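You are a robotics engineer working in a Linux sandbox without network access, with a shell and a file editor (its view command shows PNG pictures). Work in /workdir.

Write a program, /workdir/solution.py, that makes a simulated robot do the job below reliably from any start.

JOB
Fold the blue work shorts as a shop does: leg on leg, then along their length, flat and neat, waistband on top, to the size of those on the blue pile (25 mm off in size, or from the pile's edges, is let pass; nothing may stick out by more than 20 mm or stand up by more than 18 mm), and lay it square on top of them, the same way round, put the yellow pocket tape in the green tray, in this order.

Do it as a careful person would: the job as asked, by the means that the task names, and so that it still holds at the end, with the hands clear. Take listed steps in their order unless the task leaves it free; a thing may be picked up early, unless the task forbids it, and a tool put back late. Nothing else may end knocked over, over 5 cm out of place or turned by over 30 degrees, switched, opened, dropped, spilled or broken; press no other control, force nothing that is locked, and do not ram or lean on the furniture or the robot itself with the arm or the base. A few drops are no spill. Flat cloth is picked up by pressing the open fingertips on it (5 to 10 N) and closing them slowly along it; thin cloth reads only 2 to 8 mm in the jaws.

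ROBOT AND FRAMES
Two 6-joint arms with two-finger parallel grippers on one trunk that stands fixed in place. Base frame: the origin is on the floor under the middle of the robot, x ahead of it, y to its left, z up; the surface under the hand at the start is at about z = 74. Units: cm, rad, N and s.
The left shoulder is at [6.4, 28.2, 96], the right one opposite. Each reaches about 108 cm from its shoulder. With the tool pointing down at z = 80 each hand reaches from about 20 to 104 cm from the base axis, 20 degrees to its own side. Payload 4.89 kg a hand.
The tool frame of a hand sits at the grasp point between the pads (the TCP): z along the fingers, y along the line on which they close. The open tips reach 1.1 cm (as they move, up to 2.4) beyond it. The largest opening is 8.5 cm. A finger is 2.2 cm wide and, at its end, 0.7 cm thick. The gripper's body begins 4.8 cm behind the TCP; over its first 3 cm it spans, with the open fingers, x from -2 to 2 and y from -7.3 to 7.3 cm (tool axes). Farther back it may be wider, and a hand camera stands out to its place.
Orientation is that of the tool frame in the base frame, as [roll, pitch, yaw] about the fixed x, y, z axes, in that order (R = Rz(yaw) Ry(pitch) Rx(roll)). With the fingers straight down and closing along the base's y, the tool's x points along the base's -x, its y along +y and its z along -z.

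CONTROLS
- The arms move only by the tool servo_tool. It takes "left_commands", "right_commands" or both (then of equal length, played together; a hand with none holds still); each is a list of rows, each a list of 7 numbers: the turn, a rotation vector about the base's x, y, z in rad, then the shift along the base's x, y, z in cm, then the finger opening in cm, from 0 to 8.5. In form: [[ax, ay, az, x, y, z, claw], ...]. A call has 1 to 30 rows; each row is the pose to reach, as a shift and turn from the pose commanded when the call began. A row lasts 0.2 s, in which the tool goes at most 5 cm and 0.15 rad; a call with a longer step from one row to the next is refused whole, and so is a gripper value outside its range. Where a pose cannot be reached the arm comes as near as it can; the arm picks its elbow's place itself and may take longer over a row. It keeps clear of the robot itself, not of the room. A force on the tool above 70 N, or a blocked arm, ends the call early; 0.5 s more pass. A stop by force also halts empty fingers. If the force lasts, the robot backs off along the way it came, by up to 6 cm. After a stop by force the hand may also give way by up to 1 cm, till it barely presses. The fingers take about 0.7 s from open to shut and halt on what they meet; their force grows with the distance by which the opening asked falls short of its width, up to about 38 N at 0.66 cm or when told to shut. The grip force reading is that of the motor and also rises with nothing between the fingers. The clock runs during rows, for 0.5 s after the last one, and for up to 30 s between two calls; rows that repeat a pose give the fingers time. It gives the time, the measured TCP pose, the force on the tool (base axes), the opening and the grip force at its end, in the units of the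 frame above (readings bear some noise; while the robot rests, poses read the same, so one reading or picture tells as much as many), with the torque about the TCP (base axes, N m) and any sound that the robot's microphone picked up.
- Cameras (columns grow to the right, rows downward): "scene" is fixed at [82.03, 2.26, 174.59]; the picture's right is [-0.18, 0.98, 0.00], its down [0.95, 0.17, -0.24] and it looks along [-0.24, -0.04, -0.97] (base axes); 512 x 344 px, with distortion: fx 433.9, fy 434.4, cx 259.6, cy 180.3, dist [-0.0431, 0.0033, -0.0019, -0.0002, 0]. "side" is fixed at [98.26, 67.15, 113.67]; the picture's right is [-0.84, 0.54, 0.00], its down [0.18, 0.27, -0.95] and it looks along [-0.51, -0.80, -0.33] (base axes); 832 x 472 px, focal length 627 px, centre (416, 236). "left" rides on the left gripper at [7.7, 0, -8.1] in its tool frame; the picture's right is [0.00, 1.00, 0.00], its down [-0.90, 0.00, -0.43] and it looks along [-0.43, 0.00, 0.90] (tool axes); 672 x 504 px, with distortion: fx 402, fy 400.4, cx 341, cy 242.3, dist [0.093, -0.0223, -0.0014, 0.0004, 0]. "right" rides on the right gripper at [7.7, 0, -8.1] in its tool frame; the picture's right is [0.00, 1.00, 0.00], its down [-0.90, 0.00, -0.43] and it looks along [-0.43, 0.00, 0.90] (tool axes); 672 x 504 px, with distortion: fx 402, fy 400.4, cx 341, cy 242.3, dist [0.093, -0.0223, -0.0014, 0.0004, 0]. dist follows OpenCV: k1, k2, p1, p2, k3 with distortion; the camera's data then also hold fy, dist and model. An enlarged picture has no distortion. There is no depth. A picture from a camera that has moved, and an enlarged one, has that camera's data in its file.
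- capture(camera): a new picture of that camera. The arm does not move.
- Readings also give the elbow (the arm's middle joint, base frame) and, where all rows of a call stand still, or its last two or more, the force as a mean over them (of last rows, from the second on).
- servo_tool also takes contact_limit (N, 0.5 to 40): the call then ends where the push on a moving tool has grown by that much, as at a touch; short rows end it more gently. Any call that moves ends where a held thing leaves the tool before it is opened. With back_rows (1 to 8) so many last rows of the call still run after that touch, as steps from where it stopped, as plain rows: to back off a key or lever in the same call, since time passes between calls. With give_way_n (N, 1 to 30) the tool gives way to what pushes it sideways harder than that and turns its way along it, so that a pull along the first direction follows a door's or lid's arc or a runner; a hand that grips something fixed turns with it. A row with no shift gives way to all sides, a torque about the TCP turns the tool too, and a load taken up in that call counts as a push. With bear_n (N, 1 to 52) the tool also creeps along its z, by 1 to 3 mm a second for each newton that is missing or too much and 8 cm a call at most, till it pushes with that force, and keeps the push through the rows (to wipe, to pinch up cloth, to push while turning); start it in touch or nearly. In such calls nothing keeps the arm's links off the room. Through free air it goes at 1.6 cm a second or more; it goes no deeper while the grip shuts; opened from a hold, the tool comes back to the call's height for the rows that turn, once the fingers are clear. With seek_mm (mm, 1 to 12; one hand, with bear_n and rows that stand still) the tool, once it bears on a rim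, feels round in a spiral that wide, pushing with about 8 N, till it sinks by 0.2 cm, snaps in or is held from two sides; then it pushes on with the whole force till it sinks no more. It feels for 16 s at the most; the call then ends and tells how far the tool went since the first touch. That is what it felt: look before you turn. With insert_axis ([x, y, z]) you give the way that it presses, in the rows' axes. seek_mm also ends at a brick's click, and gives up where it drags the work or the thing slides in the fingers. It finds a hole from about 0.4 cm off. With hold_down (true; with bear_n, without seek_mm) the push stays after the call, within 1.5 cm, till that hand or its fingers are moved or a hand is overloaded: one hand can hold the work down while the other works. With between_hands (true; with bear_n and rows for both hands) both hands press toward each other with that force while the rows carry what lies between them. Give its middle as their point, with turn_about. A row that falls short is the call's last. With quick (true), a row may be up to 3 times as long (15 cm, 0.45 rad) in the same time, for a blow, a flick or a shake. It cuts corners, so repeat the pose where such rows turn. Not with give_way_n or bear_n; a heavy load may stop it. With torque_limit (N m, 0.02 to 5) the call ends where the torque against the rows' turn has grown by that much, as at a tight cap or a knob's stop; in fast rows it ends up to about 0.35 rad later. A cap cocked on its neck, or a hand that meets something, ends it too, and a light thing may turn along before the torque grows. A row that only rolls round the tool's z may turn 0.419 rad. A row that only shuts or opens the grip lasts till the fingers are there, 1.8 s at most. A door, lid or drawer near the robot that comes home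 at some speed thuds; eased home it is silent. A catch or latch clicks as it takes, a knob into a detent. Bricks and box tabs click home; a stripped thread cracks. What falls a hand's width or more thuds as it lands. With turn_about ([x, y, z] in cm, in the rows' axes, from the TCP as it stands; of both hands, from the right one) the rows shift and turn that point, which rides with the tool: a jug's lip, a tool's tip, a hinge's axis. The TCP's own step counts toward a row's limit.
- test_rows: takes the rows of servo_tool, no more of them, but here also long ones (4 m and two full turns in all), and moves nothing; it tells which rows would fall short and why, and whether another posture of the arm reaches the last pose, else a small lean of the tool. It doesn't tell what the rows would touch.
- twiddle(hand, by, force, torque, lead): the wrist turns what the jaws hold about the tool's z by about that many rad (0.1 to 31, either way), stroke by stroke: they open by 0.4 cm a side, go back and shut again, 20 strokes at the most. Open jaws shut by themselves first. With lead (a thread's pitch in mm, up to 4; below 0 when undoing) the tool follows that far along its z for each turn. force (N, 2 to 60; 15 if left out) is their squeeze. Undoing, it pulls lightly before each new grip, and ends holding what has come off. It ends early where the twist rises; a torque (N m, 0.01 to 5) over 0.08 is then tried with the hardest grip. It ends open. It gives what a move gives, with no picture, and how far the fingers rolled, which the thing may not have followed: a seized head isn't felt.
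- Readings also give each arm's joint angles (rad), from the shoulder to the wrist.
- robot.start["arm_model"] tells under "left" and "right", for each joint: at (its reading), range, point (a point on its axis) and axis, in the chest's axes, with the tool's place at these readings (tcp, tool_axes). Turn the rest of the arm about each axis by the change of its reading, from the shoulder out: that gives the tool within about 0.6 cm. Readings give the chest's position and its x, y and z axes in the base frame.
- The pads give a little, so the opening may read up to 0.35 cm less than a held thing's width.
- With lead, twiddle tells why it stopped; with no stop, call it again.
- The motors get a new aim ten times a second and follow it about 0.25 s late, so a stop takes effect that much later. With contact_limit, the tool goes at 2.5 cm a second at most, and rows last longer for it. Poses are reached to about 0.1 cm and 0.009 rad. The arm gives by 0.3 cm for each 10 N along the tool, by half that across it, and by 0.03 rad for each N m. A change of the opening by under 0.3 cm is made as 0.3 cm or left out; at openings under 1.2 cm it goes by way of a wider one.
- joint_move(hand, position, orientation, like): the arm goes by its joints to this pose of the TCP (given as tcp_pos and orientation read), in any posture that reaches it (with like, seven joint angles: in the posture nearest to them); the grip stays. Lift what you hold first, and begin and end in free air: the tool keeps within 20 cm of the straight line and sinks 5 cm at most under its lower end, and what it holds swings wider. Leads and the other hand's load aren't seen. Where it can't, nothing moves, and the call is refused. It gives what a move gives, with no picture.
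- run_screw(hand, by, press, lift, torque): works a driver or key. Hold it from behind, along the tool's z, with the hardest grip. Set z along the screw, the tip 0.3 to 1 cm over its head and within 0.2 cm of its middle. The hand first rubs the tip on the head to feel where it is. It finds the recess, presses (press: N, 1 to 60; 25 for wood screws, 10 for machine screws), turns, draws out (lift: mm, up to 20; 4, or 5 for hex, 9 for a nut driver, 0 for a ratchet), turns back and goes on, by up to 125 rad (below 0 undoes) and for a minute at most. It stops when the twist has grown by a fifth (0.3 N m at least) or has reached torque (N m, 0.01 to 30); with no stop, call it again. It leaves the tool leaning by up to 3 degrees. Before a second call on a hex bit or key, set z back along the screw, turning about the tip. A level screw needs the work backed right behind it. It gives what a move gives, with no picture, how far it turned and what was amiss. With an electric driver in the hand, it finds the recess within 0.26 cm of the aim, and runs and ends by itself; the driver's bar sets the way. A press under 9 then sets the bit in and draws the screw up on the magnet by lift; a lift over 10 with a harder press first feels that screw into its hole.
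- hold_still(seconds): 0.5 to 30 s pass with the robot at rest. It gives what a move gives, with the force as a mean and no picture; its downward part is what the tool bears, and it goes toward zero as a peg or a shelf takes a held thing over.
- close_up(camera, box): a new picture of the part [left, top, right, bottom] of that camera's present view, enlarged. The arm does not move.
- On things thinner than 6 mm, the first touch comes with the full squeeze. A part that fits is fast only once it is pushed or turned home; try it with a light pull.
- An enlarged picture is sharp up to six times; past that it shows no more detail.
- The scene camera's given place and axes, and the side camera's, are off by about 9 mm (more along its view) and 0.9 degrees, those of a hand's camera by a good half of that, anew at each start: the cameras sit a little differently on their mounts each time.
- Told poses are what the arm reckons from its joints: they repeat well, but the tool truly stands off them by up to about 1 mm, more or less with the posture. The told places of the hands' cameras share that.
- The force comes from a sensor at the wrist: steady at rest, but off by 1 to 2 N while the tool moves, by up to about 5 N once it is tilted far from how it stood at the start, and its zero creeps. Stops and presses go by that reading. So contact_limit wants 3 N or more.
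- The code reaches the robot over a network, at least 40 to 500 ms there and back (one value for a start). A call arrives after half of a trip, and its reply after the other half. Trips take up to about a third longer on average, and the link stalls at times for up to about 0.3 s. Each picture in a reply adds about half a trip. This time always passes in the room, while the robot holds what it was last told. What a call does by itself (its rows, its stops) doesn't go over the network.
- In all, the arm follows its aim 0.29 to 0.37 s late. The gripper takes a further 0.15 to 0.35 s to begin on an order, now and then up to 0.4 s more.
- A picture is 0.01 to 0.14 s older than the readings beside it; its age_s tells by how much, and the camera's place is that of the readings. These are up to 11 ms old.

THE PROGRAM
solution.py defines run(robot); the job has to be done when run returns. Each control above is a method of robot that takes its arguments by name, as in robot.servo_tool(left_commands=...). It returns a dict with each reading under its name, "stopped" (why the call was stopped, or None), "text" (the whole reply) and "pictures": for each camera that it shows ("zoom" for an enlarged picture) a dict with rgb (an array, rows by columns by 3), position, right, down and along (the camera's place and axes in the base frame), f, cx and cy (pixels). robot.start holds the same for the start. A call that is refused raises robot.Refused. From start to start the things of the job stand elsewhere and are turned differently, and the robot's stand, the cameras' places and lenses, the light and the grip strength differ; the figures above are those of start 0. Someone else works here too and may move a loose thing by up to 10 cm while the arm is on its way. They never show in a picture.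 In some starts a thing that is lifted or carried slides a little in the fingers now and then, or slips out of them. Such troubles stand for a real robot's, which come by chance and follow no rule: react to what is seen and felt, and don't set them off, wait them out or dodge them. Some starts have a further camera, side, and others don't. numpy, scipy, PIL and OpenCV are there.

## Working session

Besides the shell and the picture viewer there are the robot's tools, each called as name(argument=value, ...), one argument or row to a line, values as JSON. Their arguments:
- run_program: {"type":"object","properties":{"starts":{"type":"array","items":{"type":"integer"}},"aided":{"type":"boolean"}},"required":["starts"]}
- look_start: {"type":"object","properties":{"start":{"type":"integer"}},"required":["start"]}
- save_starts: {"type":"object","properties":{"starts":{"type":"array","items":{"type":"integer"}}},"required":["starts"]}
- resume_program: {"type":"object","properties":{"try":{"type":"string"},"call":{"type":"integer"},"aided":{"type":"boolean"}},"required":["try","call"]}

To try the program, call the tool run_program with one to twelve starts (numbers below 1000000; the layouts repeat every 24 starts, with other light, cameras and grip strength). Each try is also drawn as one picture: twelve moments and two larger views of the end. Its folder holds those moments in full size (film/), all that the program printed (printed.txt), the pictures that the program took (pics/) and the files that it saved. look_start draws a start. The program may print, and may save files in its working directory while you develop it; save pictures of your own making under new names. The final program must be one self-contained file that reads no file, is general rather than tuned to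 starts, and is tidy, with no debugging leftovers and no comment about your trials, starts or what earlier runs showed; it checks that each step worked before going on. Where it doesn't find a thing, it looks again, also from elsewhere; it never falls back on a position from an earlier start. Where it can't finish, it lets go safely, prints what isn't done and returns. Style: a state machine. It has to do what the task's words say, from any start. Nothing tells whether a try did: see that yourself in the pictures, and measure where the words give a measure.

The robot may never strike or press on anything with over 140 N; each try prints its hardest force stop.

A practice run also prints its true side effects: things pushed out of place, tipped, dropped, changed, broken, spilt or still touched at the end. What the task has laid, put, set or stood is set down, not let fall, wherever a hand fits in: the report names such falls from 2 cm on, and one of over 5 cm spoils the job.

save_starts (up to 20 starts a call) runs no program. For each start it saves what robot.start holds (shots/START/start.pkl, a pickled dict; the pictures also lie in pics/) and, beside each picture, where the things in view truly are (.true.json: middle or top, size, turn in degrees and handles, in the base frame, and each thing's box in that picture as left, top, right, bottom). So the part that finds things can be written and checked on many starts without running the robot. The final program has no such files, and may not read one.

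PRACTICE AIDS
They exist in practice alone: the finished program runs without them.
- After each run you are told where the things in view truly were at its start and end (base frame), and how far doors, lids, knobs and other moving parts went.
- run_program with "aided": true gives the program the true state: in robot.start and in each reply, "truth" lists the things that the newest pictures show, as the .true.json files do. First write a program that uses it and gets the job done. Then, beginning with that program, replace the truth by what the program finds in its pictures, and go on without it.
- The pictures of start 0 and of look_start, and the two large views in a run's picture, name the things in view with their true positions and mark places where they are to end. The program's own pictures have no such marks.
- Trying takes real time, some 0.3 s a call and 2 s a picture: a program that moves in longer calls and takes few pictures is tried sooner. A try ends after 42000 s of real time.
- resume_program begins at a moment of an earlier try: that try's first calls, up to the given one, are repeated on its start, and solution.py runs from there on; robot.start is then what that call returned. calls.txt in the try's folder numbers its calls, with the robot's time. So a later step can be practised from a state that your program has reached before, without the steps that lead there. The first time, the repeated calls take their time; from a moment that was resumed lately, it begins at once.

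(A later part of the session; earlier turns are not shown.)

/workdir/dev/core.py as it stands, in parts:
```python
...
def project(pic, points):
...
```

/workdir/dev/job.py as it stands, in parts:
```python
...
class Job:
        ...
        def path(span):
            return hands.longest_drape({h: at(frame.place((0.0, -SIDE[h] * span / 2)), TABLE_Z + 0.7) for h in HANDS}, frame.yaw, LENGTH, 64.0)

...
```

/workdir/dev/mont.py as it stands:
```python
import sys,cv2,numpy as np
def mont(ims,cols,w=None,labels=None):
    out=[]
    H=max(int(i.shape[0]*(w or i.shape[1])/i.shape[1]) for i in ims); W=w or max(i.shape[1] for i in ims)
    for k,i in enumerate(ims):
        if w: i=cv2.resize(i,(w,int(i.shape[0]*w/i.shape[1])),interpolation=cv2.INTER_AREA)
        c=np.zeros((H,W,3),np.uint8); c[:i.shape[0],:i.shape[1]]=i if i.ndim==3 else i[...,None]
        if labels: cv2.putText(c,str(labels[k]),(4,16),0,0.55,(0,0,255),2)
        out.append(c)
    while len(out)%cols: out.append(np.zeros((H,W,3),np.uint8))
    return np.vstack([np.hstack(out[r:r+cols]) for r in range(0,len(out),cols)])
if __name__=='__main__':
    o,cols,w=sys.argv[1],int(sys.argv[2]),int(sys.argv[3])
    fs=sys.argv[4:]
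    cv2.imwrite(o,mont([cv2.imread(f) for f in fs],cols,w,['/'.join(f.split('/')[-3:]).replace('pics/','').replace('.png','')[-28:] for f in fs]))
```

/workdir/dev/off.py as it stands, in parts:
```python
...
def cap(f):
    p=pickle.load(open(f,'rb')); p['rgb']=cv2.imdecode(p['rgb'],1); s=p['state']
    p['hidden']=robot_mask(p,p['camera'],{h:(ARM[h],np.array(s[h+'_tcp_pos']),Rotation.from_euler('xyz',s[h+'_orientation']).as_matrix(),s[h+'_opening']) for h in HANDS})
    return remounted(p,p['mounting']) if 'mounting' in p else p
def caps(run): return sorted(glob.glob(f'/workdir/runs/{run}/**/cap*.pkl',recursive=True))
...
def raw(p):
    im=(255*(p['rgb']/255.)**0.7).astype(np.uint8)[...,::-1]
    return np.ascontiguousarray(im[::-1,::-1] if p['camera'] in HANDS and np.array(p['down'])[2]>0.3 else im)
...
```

View /tmp/a.png

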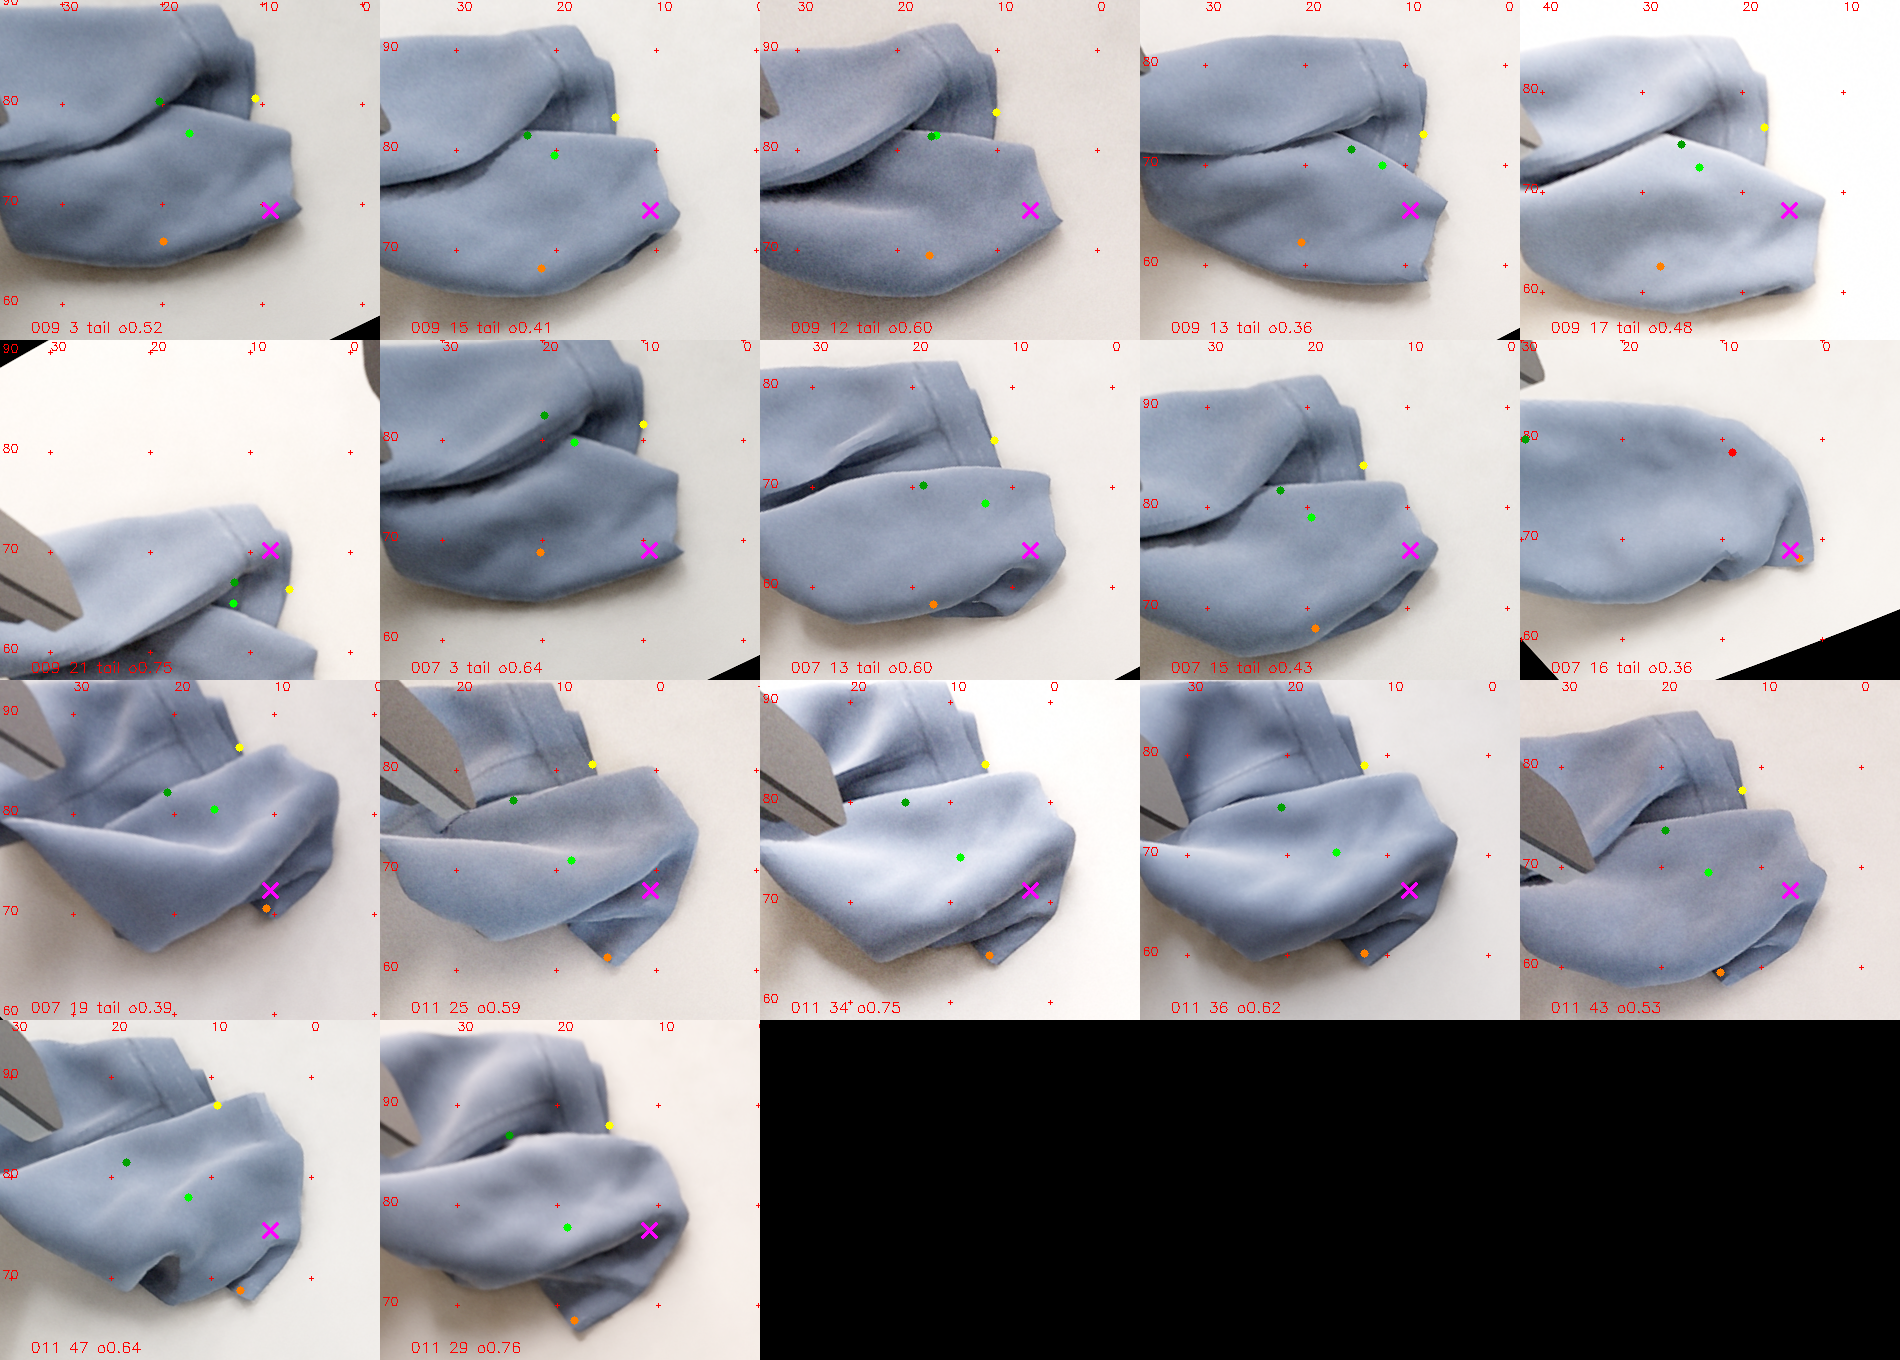

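```bash
cd /workdir/runs; sed -n '/== pinch1/,/== pinch2/p' 009_start12/log.txt | cut -c1-200; echo; sed -n '/== LIFT_HEAP/,/#29/p' 011_start36/log.txt | cut -c1-200;  grep -n "^1[56]\b\|^ *1[56]:" 009_start12/calls.txt | cut -c1-1500; head -c 600 011_start36/calls.txt; sed -n 160,171p ../dev/skills.py; grep -n "PINCH_OPENING =" ../dev/skills.py; sed -n 133,147p ../dev/skills.py
```

```text
== pinch1
  #16 rows 19 wall 389 t 35.3  L [64.5  7.2 83.3] F[ 0.1  0.3 -0.8] o0.65
       own [[78.3, 13.4, 74.1], [82.9, -3.8, 74.1], [77.2, 6.7, 76.6], [79.6, 8.0, 76.8]] neck [80.1, 13.4, 76.3] top 82.9 open 0.19
[61.5  7.8] [ 1.  -0.2] ok True
lay2 [57. 14.] -0.21517544984817505
== tail
  #17 rows 30 wall 576 t 42.6  L [ 73.1  38.9 101. ] F[ 0.   0.  -0.7] o0.60 R [ 66.1  -5.3 113. ] F[ 0.4 -0.7  0.7] o8.53
       own [[74.6, 45.8, 83.8], [69.6, 16.8, 74.1], [81.5, 16.1, 74.1], [81.4, 16.6, 74.7]] neck [83.8, 10.1, 74.4] top 100.7 open 0.28
  #18 rows 2 wall 620 t 44.3  L [ 73.1  38.9 101. ] F[ 0.2 -0.8 -1. ] o0.60 R [ 70.4   2.7 112.5] F[ 0.3 -0.5  0.1] o8.53
       own [[75.3, 46.2, 83.7], [69.6, 16.8, 74.1], [81.5, 16.1, 74.1], [81.4, 16.6, 74.7]] neck [83.8, 10.1, 74.4] top 100.6 open 0.28
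  #19 capture right tail
== pinch2

== LIFT_HEAP
  #24 rows 8 wall 114 t 31.7  L [64.9  7.8 76.7] F[0.  0.4 0.8] o4.52
       own [[80.3, 13.6, 74.1], [82.9, -3.8, 74.1], [77.7, 6.8, 76.1], [80.6, 8.1, 76.8]] neck [81.6, 13.3, 76.4] top 82.0 open 0.21
  #25 rows 12 wall 430 t 41.1  L [65.1  7.8 76.8] F[-0.2 -0.9  6.8] o0.74
       own [[79.7, 13.7, 74.1], [82.9, -3.8, 74.1], [77.6, 6.8, 76.1], [80.3, 8.1, 76.8]] neck [81.2, 13.4, 76.5] top 81.9 open 0.2
  #26 rows 2 wall 480 t 42.8  L [64.9  7.8 80.3] F[ 0.2  0.4 -0.5] o0.47
       own [[78.9, 13.6, 74.1], [82.9, -3.8, 74.1], [77.3, 6.7, 76.1], [79.9, 8.1, 76.8]] neck [80.5, 13.5, 76.4] top 81.9 open 0.2
== TAKE_TAIL
  #27 rows 30 wall 647 t 49.6  L [ 69.  39. 101.] F[-0.8 -0.5 -0.8] o0.47 R [ 44. -46. 116.] F[-0.4 -0.3 -0.1] o8.50
       own [[70.0, 46.4, 84.8], [60.2, 12.4, 74.2], [70.3, 15.1, 74.1], [74.8, 20.6, 74.1]] neck [78.9, 12.4, 74.3] top 100.7 open 0.3
  #28 rows 8 wall 705 t 52.1  L [ 69.  39. 101.] F[ 0.   0.3 -0.5] o0.47 R [ 65.8   2.4 111.8] F[-0.8 -0.2  0.4] o8.50
       own [[69.7, 45.3, 84.3], [60.2, 12.4, 74.2], [70.3, 15.1, 74.1], [74.8, 20.6, 74.1]] neck [78.9, 12.4, 74.4] top 100.6 open 0.3
  #29 capture right TAKE_TAIL
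15:15 24.6 s capture
16:16 35.3 s servo_tool
1 1.5 s servo_tool
2 1.7 s capture
3 1.9 s capture
4 3.3 s servo_tool
5 3.4 s capture
6 3.7 s capture
7 6.5 s servo_tool
8 6.7 s capture
9 6.9 s capture
10 9.3 s servo_tool
11 9.4 s capture
12 9.8 s capture
13 12.4 s servo_tool
14 12.5 s capture
15 14.2 s servo_tool
16 16.7 s servo_tool
17 18.4 s servo_tool
18 22.6 s servo_tool
19 24.3 s servo_tool
20 26.3 s servo_tool
21 28.8 s servo_tool
22 29.0 s capture
23 29.2 s capture
24 31.7 s servo_tool
25 41.1 s servo_tool
26 42.8 s servo_tool
27 49.6 s servo_tool
28 52.1 s servo_tool
29 52.3 s capture
30 54.5 s servo_tool
31 58.5 s servo_tool
32 59.    def pinch(self, pinches, move=None, lift=7.0, ease=0.0):
        """Pinches the cloth up; tells whether every hand got some."""
        poses = {h: p.pose for h, p in pinches.items()}
        move = self.travel({h: self.above(h, p, 11.0) for h, p in poses.items()}, move)
        move.to({h: self.above(h, p, 2.5) for h, p in poses.items()}, step=4.3).to(poses, rows=2).to(poses)
        move.shift(poses, 0.2 * UP, grip=0.0, rows=4).shift(poses, 0.2 * UP, rows=4)
        middle = np.mean([p.pos for p in poses.values()], axis=0)
        move.to({h: self.above(h, Pose(p.pos + ease * unit(middle - p.pos), p.rot, 0.0), lift) for h, p in poses.items()}, step=2.5)
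        self.run_move(move)
        self.note_twist(pinches)
        return all(self.holds(hand) for hand in poses)

13:    PINCH_OPENING = 4.5
    def pinch_options(self, hand, xy, yaw, slack=0, height=0.0, opening=PINCH_OPENING, spread=(0,)):
        """Open fingertips pressed on the cloth at xy, closing across the heading yaw or nearly so."""
        arm, options = self.arm[hand], []
        azimuth, reach = arm.azimuth(xy), FINGERTIP - 0.017 * opening ** 2
        for change, first in product(range(-slack, slack + 1, 15), spread):
            turned = azimuth + wrap(yaw + change - azimuth, 180.0)
            for tilt in range(first, 51, 5):
                sin, cos = np.sin(np.radians(tilt)), np.cos(np.radians(tilt))
                pose = Pose(at(xy - (reach - 1.0) * sin * direction(turned), TABLE_Z + height + 0.3 + reach * cos + 0.9 * abs(sin)),
                            tool(turned, tilt), opening)
                if arm.reaches(pose.pos, pose.rot):
                    options.append(Pinch(abs(tilt) + 0.4 * abs(change), turned, pose))
                    break
        return sorted(options, key=lambda option: option.cost)
```

```bash
cd /workdir/dev; cat > /tmp/t.py <<'E'
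import sys; sys.path.insert(0,'/workdir/dev')
from off import *
ims=[]
print([(f[-7:-4],cap(f)['camera']) for f in caps('011_start36')])
for n in (61,62,75,76):
    p=cap(f'/workdir/runs/011_start36/cap{n:03d}.pkl'); ims.append(cv2.resize(raw(p),None,fx=1.4,fy=1.4,interpolation=cv2.INTER_CUBIC))
cv2.imwrite('/tmp/a.png',mont(ims,2))
p=cap('/workdir/runs/011_start36/cap073.pkl'); px,_=project(p,np.array([72,15,76.])); u,v=px.astype(int); print(p['camera'],u,v)
cv2.imwrite('/tmp/b.png',cv2.resize(raw(p)[max(v-130,0):v+110,max(u-260,0):u+260],None,fx=3,fy=3,interpolation=cv2.INTER_CUBIC))
E
python3 /tmp/t.py
```

```text
[('002', 'left'), ('003', 'right'), ('005', 'left'), ('006', 'right'), ('008', 'left'), ('009', 'right'), ('011', 'left'), ('012', 'right'), ('014', 'left'), ('022', 'left'), ('023', 'right'), ('029', 'right'), ('039', 'left'), ('040', 'right'), ('050', 'left'), ('051', 'right'), ('061', 'left'), ('062', 'right'), ('069', 'scene'), ('070', 'side'), ('072', 'scene'), ('073', 'side'), ('075', 'left'), ('076', 'right'), ('086', 'left'), ('087', 'right'), ('097', 'left'), ('098', 'right')]
side 410 227
```

View /tmp/a.png

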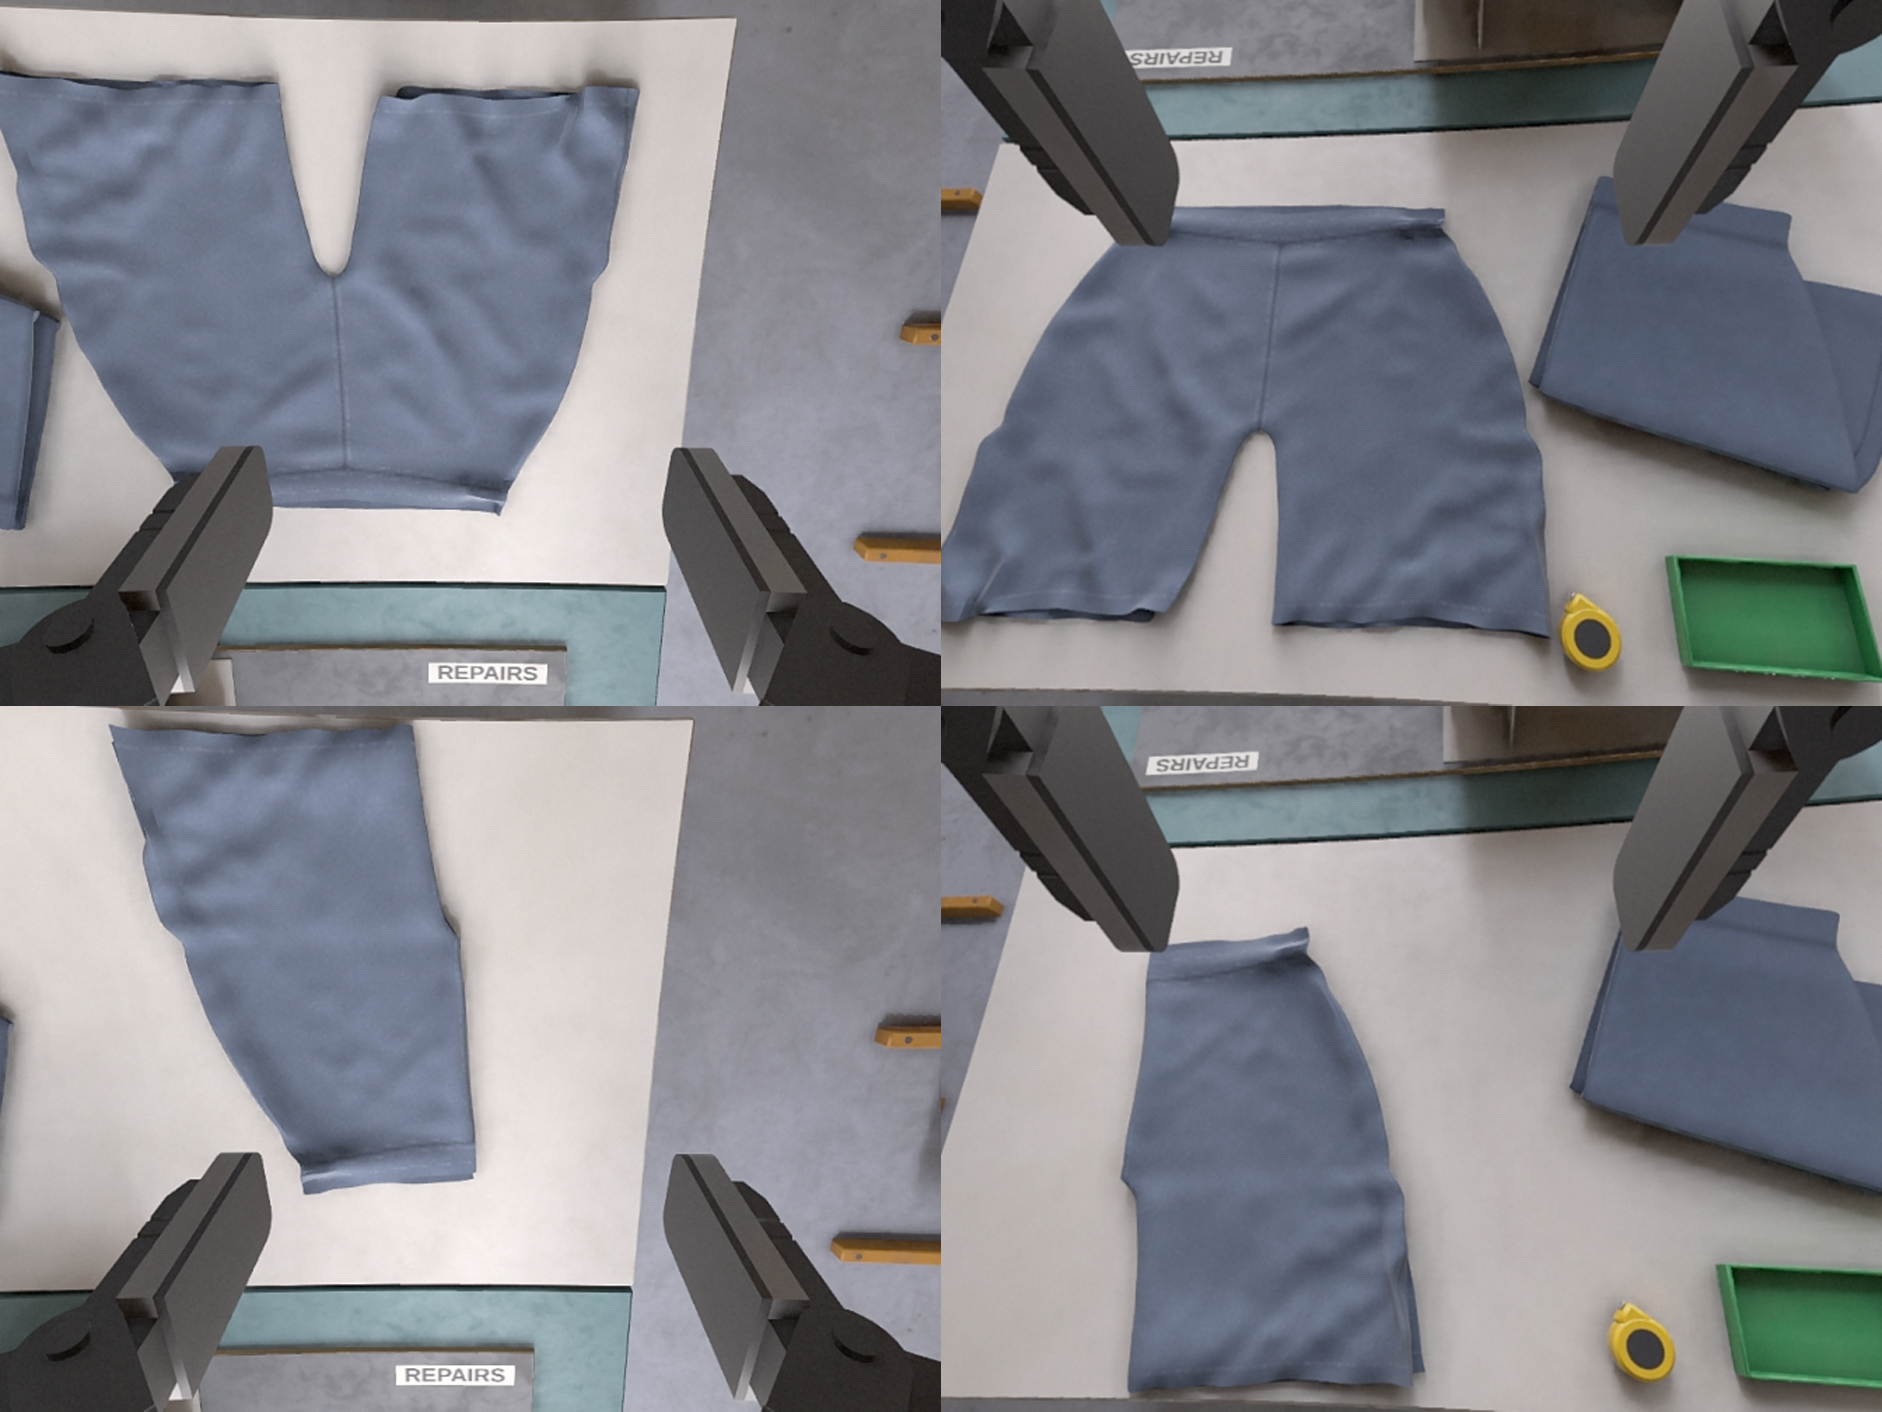

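View /tmp/b.png

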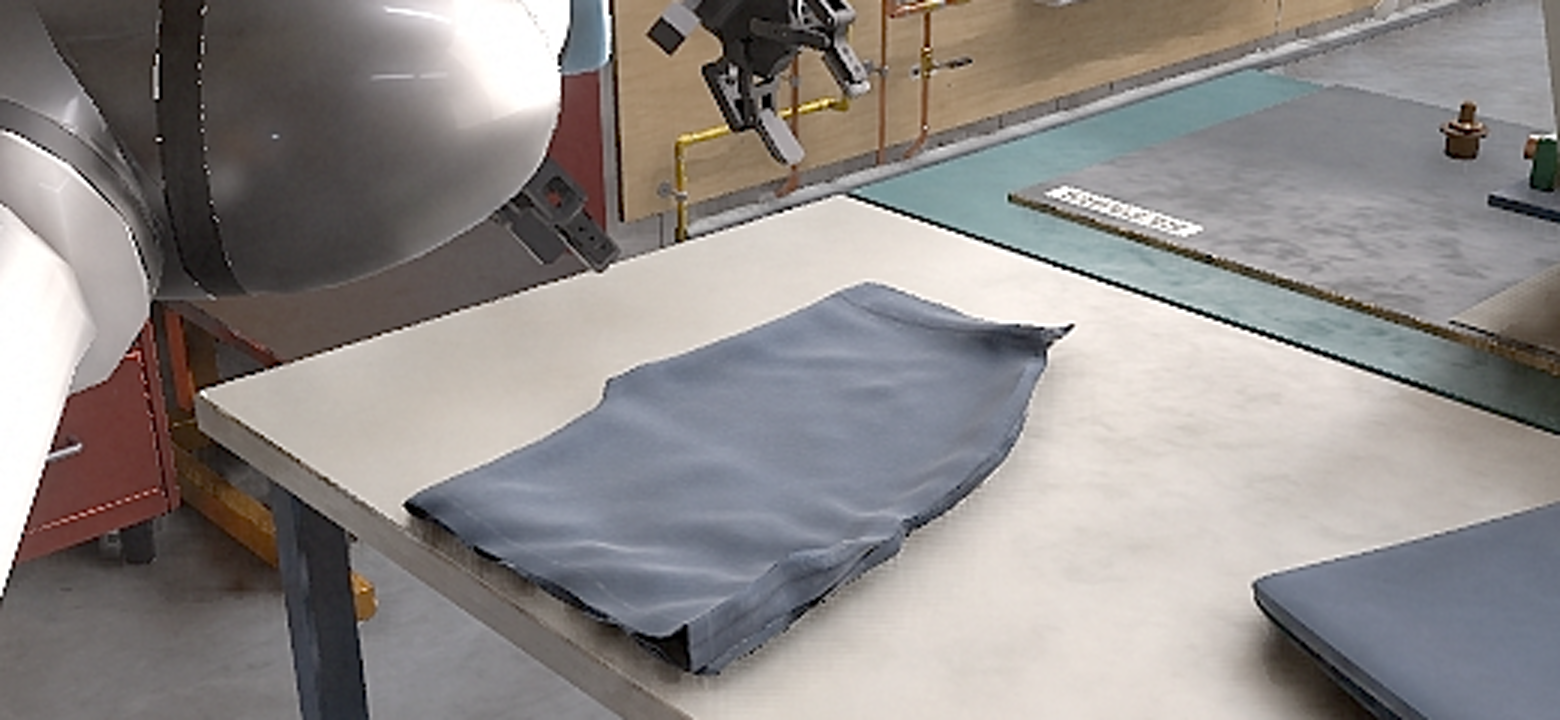

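```bash
cd /workdir; ls; ls dev runs; wc -l dev/core.py dev/job.py dev/dbg.py dev/e10.py; cat dev/mk.sh
```

```text
dev
pics
runs
shots
solution.py
start0
dev:
c1.py
c2.py
chain.py
core.py
core_e4.py
core_e5.py
dbg.py
e1.py
e10.py
e2.py
e3.py
e4.py
e5.py
e6.py
geo.py
job.py
kin.py
lays.pkl
lib0.py
m1.png
m15.png
m2.png
m3.png
m9.png
mk.sh
mock.py
mont.py
off.py
r1.py
r11.py
r2.py
r3.py
r4.py
r5.py
r6.py
six.sh
skills.py
skills_e4.py
skills_e5.py
t1.py
t2.py
v1.py
v2.py
v3.py
w1.py
w2.py
w3.py
w4.py
w5.py
w6.py
w7.py

runs:
002_start1
004_start3
005_start15
005_start3
005_start9
006_start0
006_start1
006_start11
006_start17
006_start2
006_start22
006_start23
006_start5
006_start6
006_start7
006_start8
006_start9
007_start12
007_start13
007_start15
007_start16
007_start19
007_start3
008_start13
008_start15
008_start3
009_start12
009_start13
009_start15
009_start17
009_start21
009_start3
010_start25
010_start29
010_start34
010_start36
010_start43
010_start47
011_start25
011_start29
011_start34
011_start36
011_start43
011_start47
  695 dev/core.py
  726 dev/job.py
   76 dev/dbg.py
   43 dev/e10.py
 1540 total
cd /workdir/dev; cat core.py job.py dbg.py $1 > ../solution.py
```

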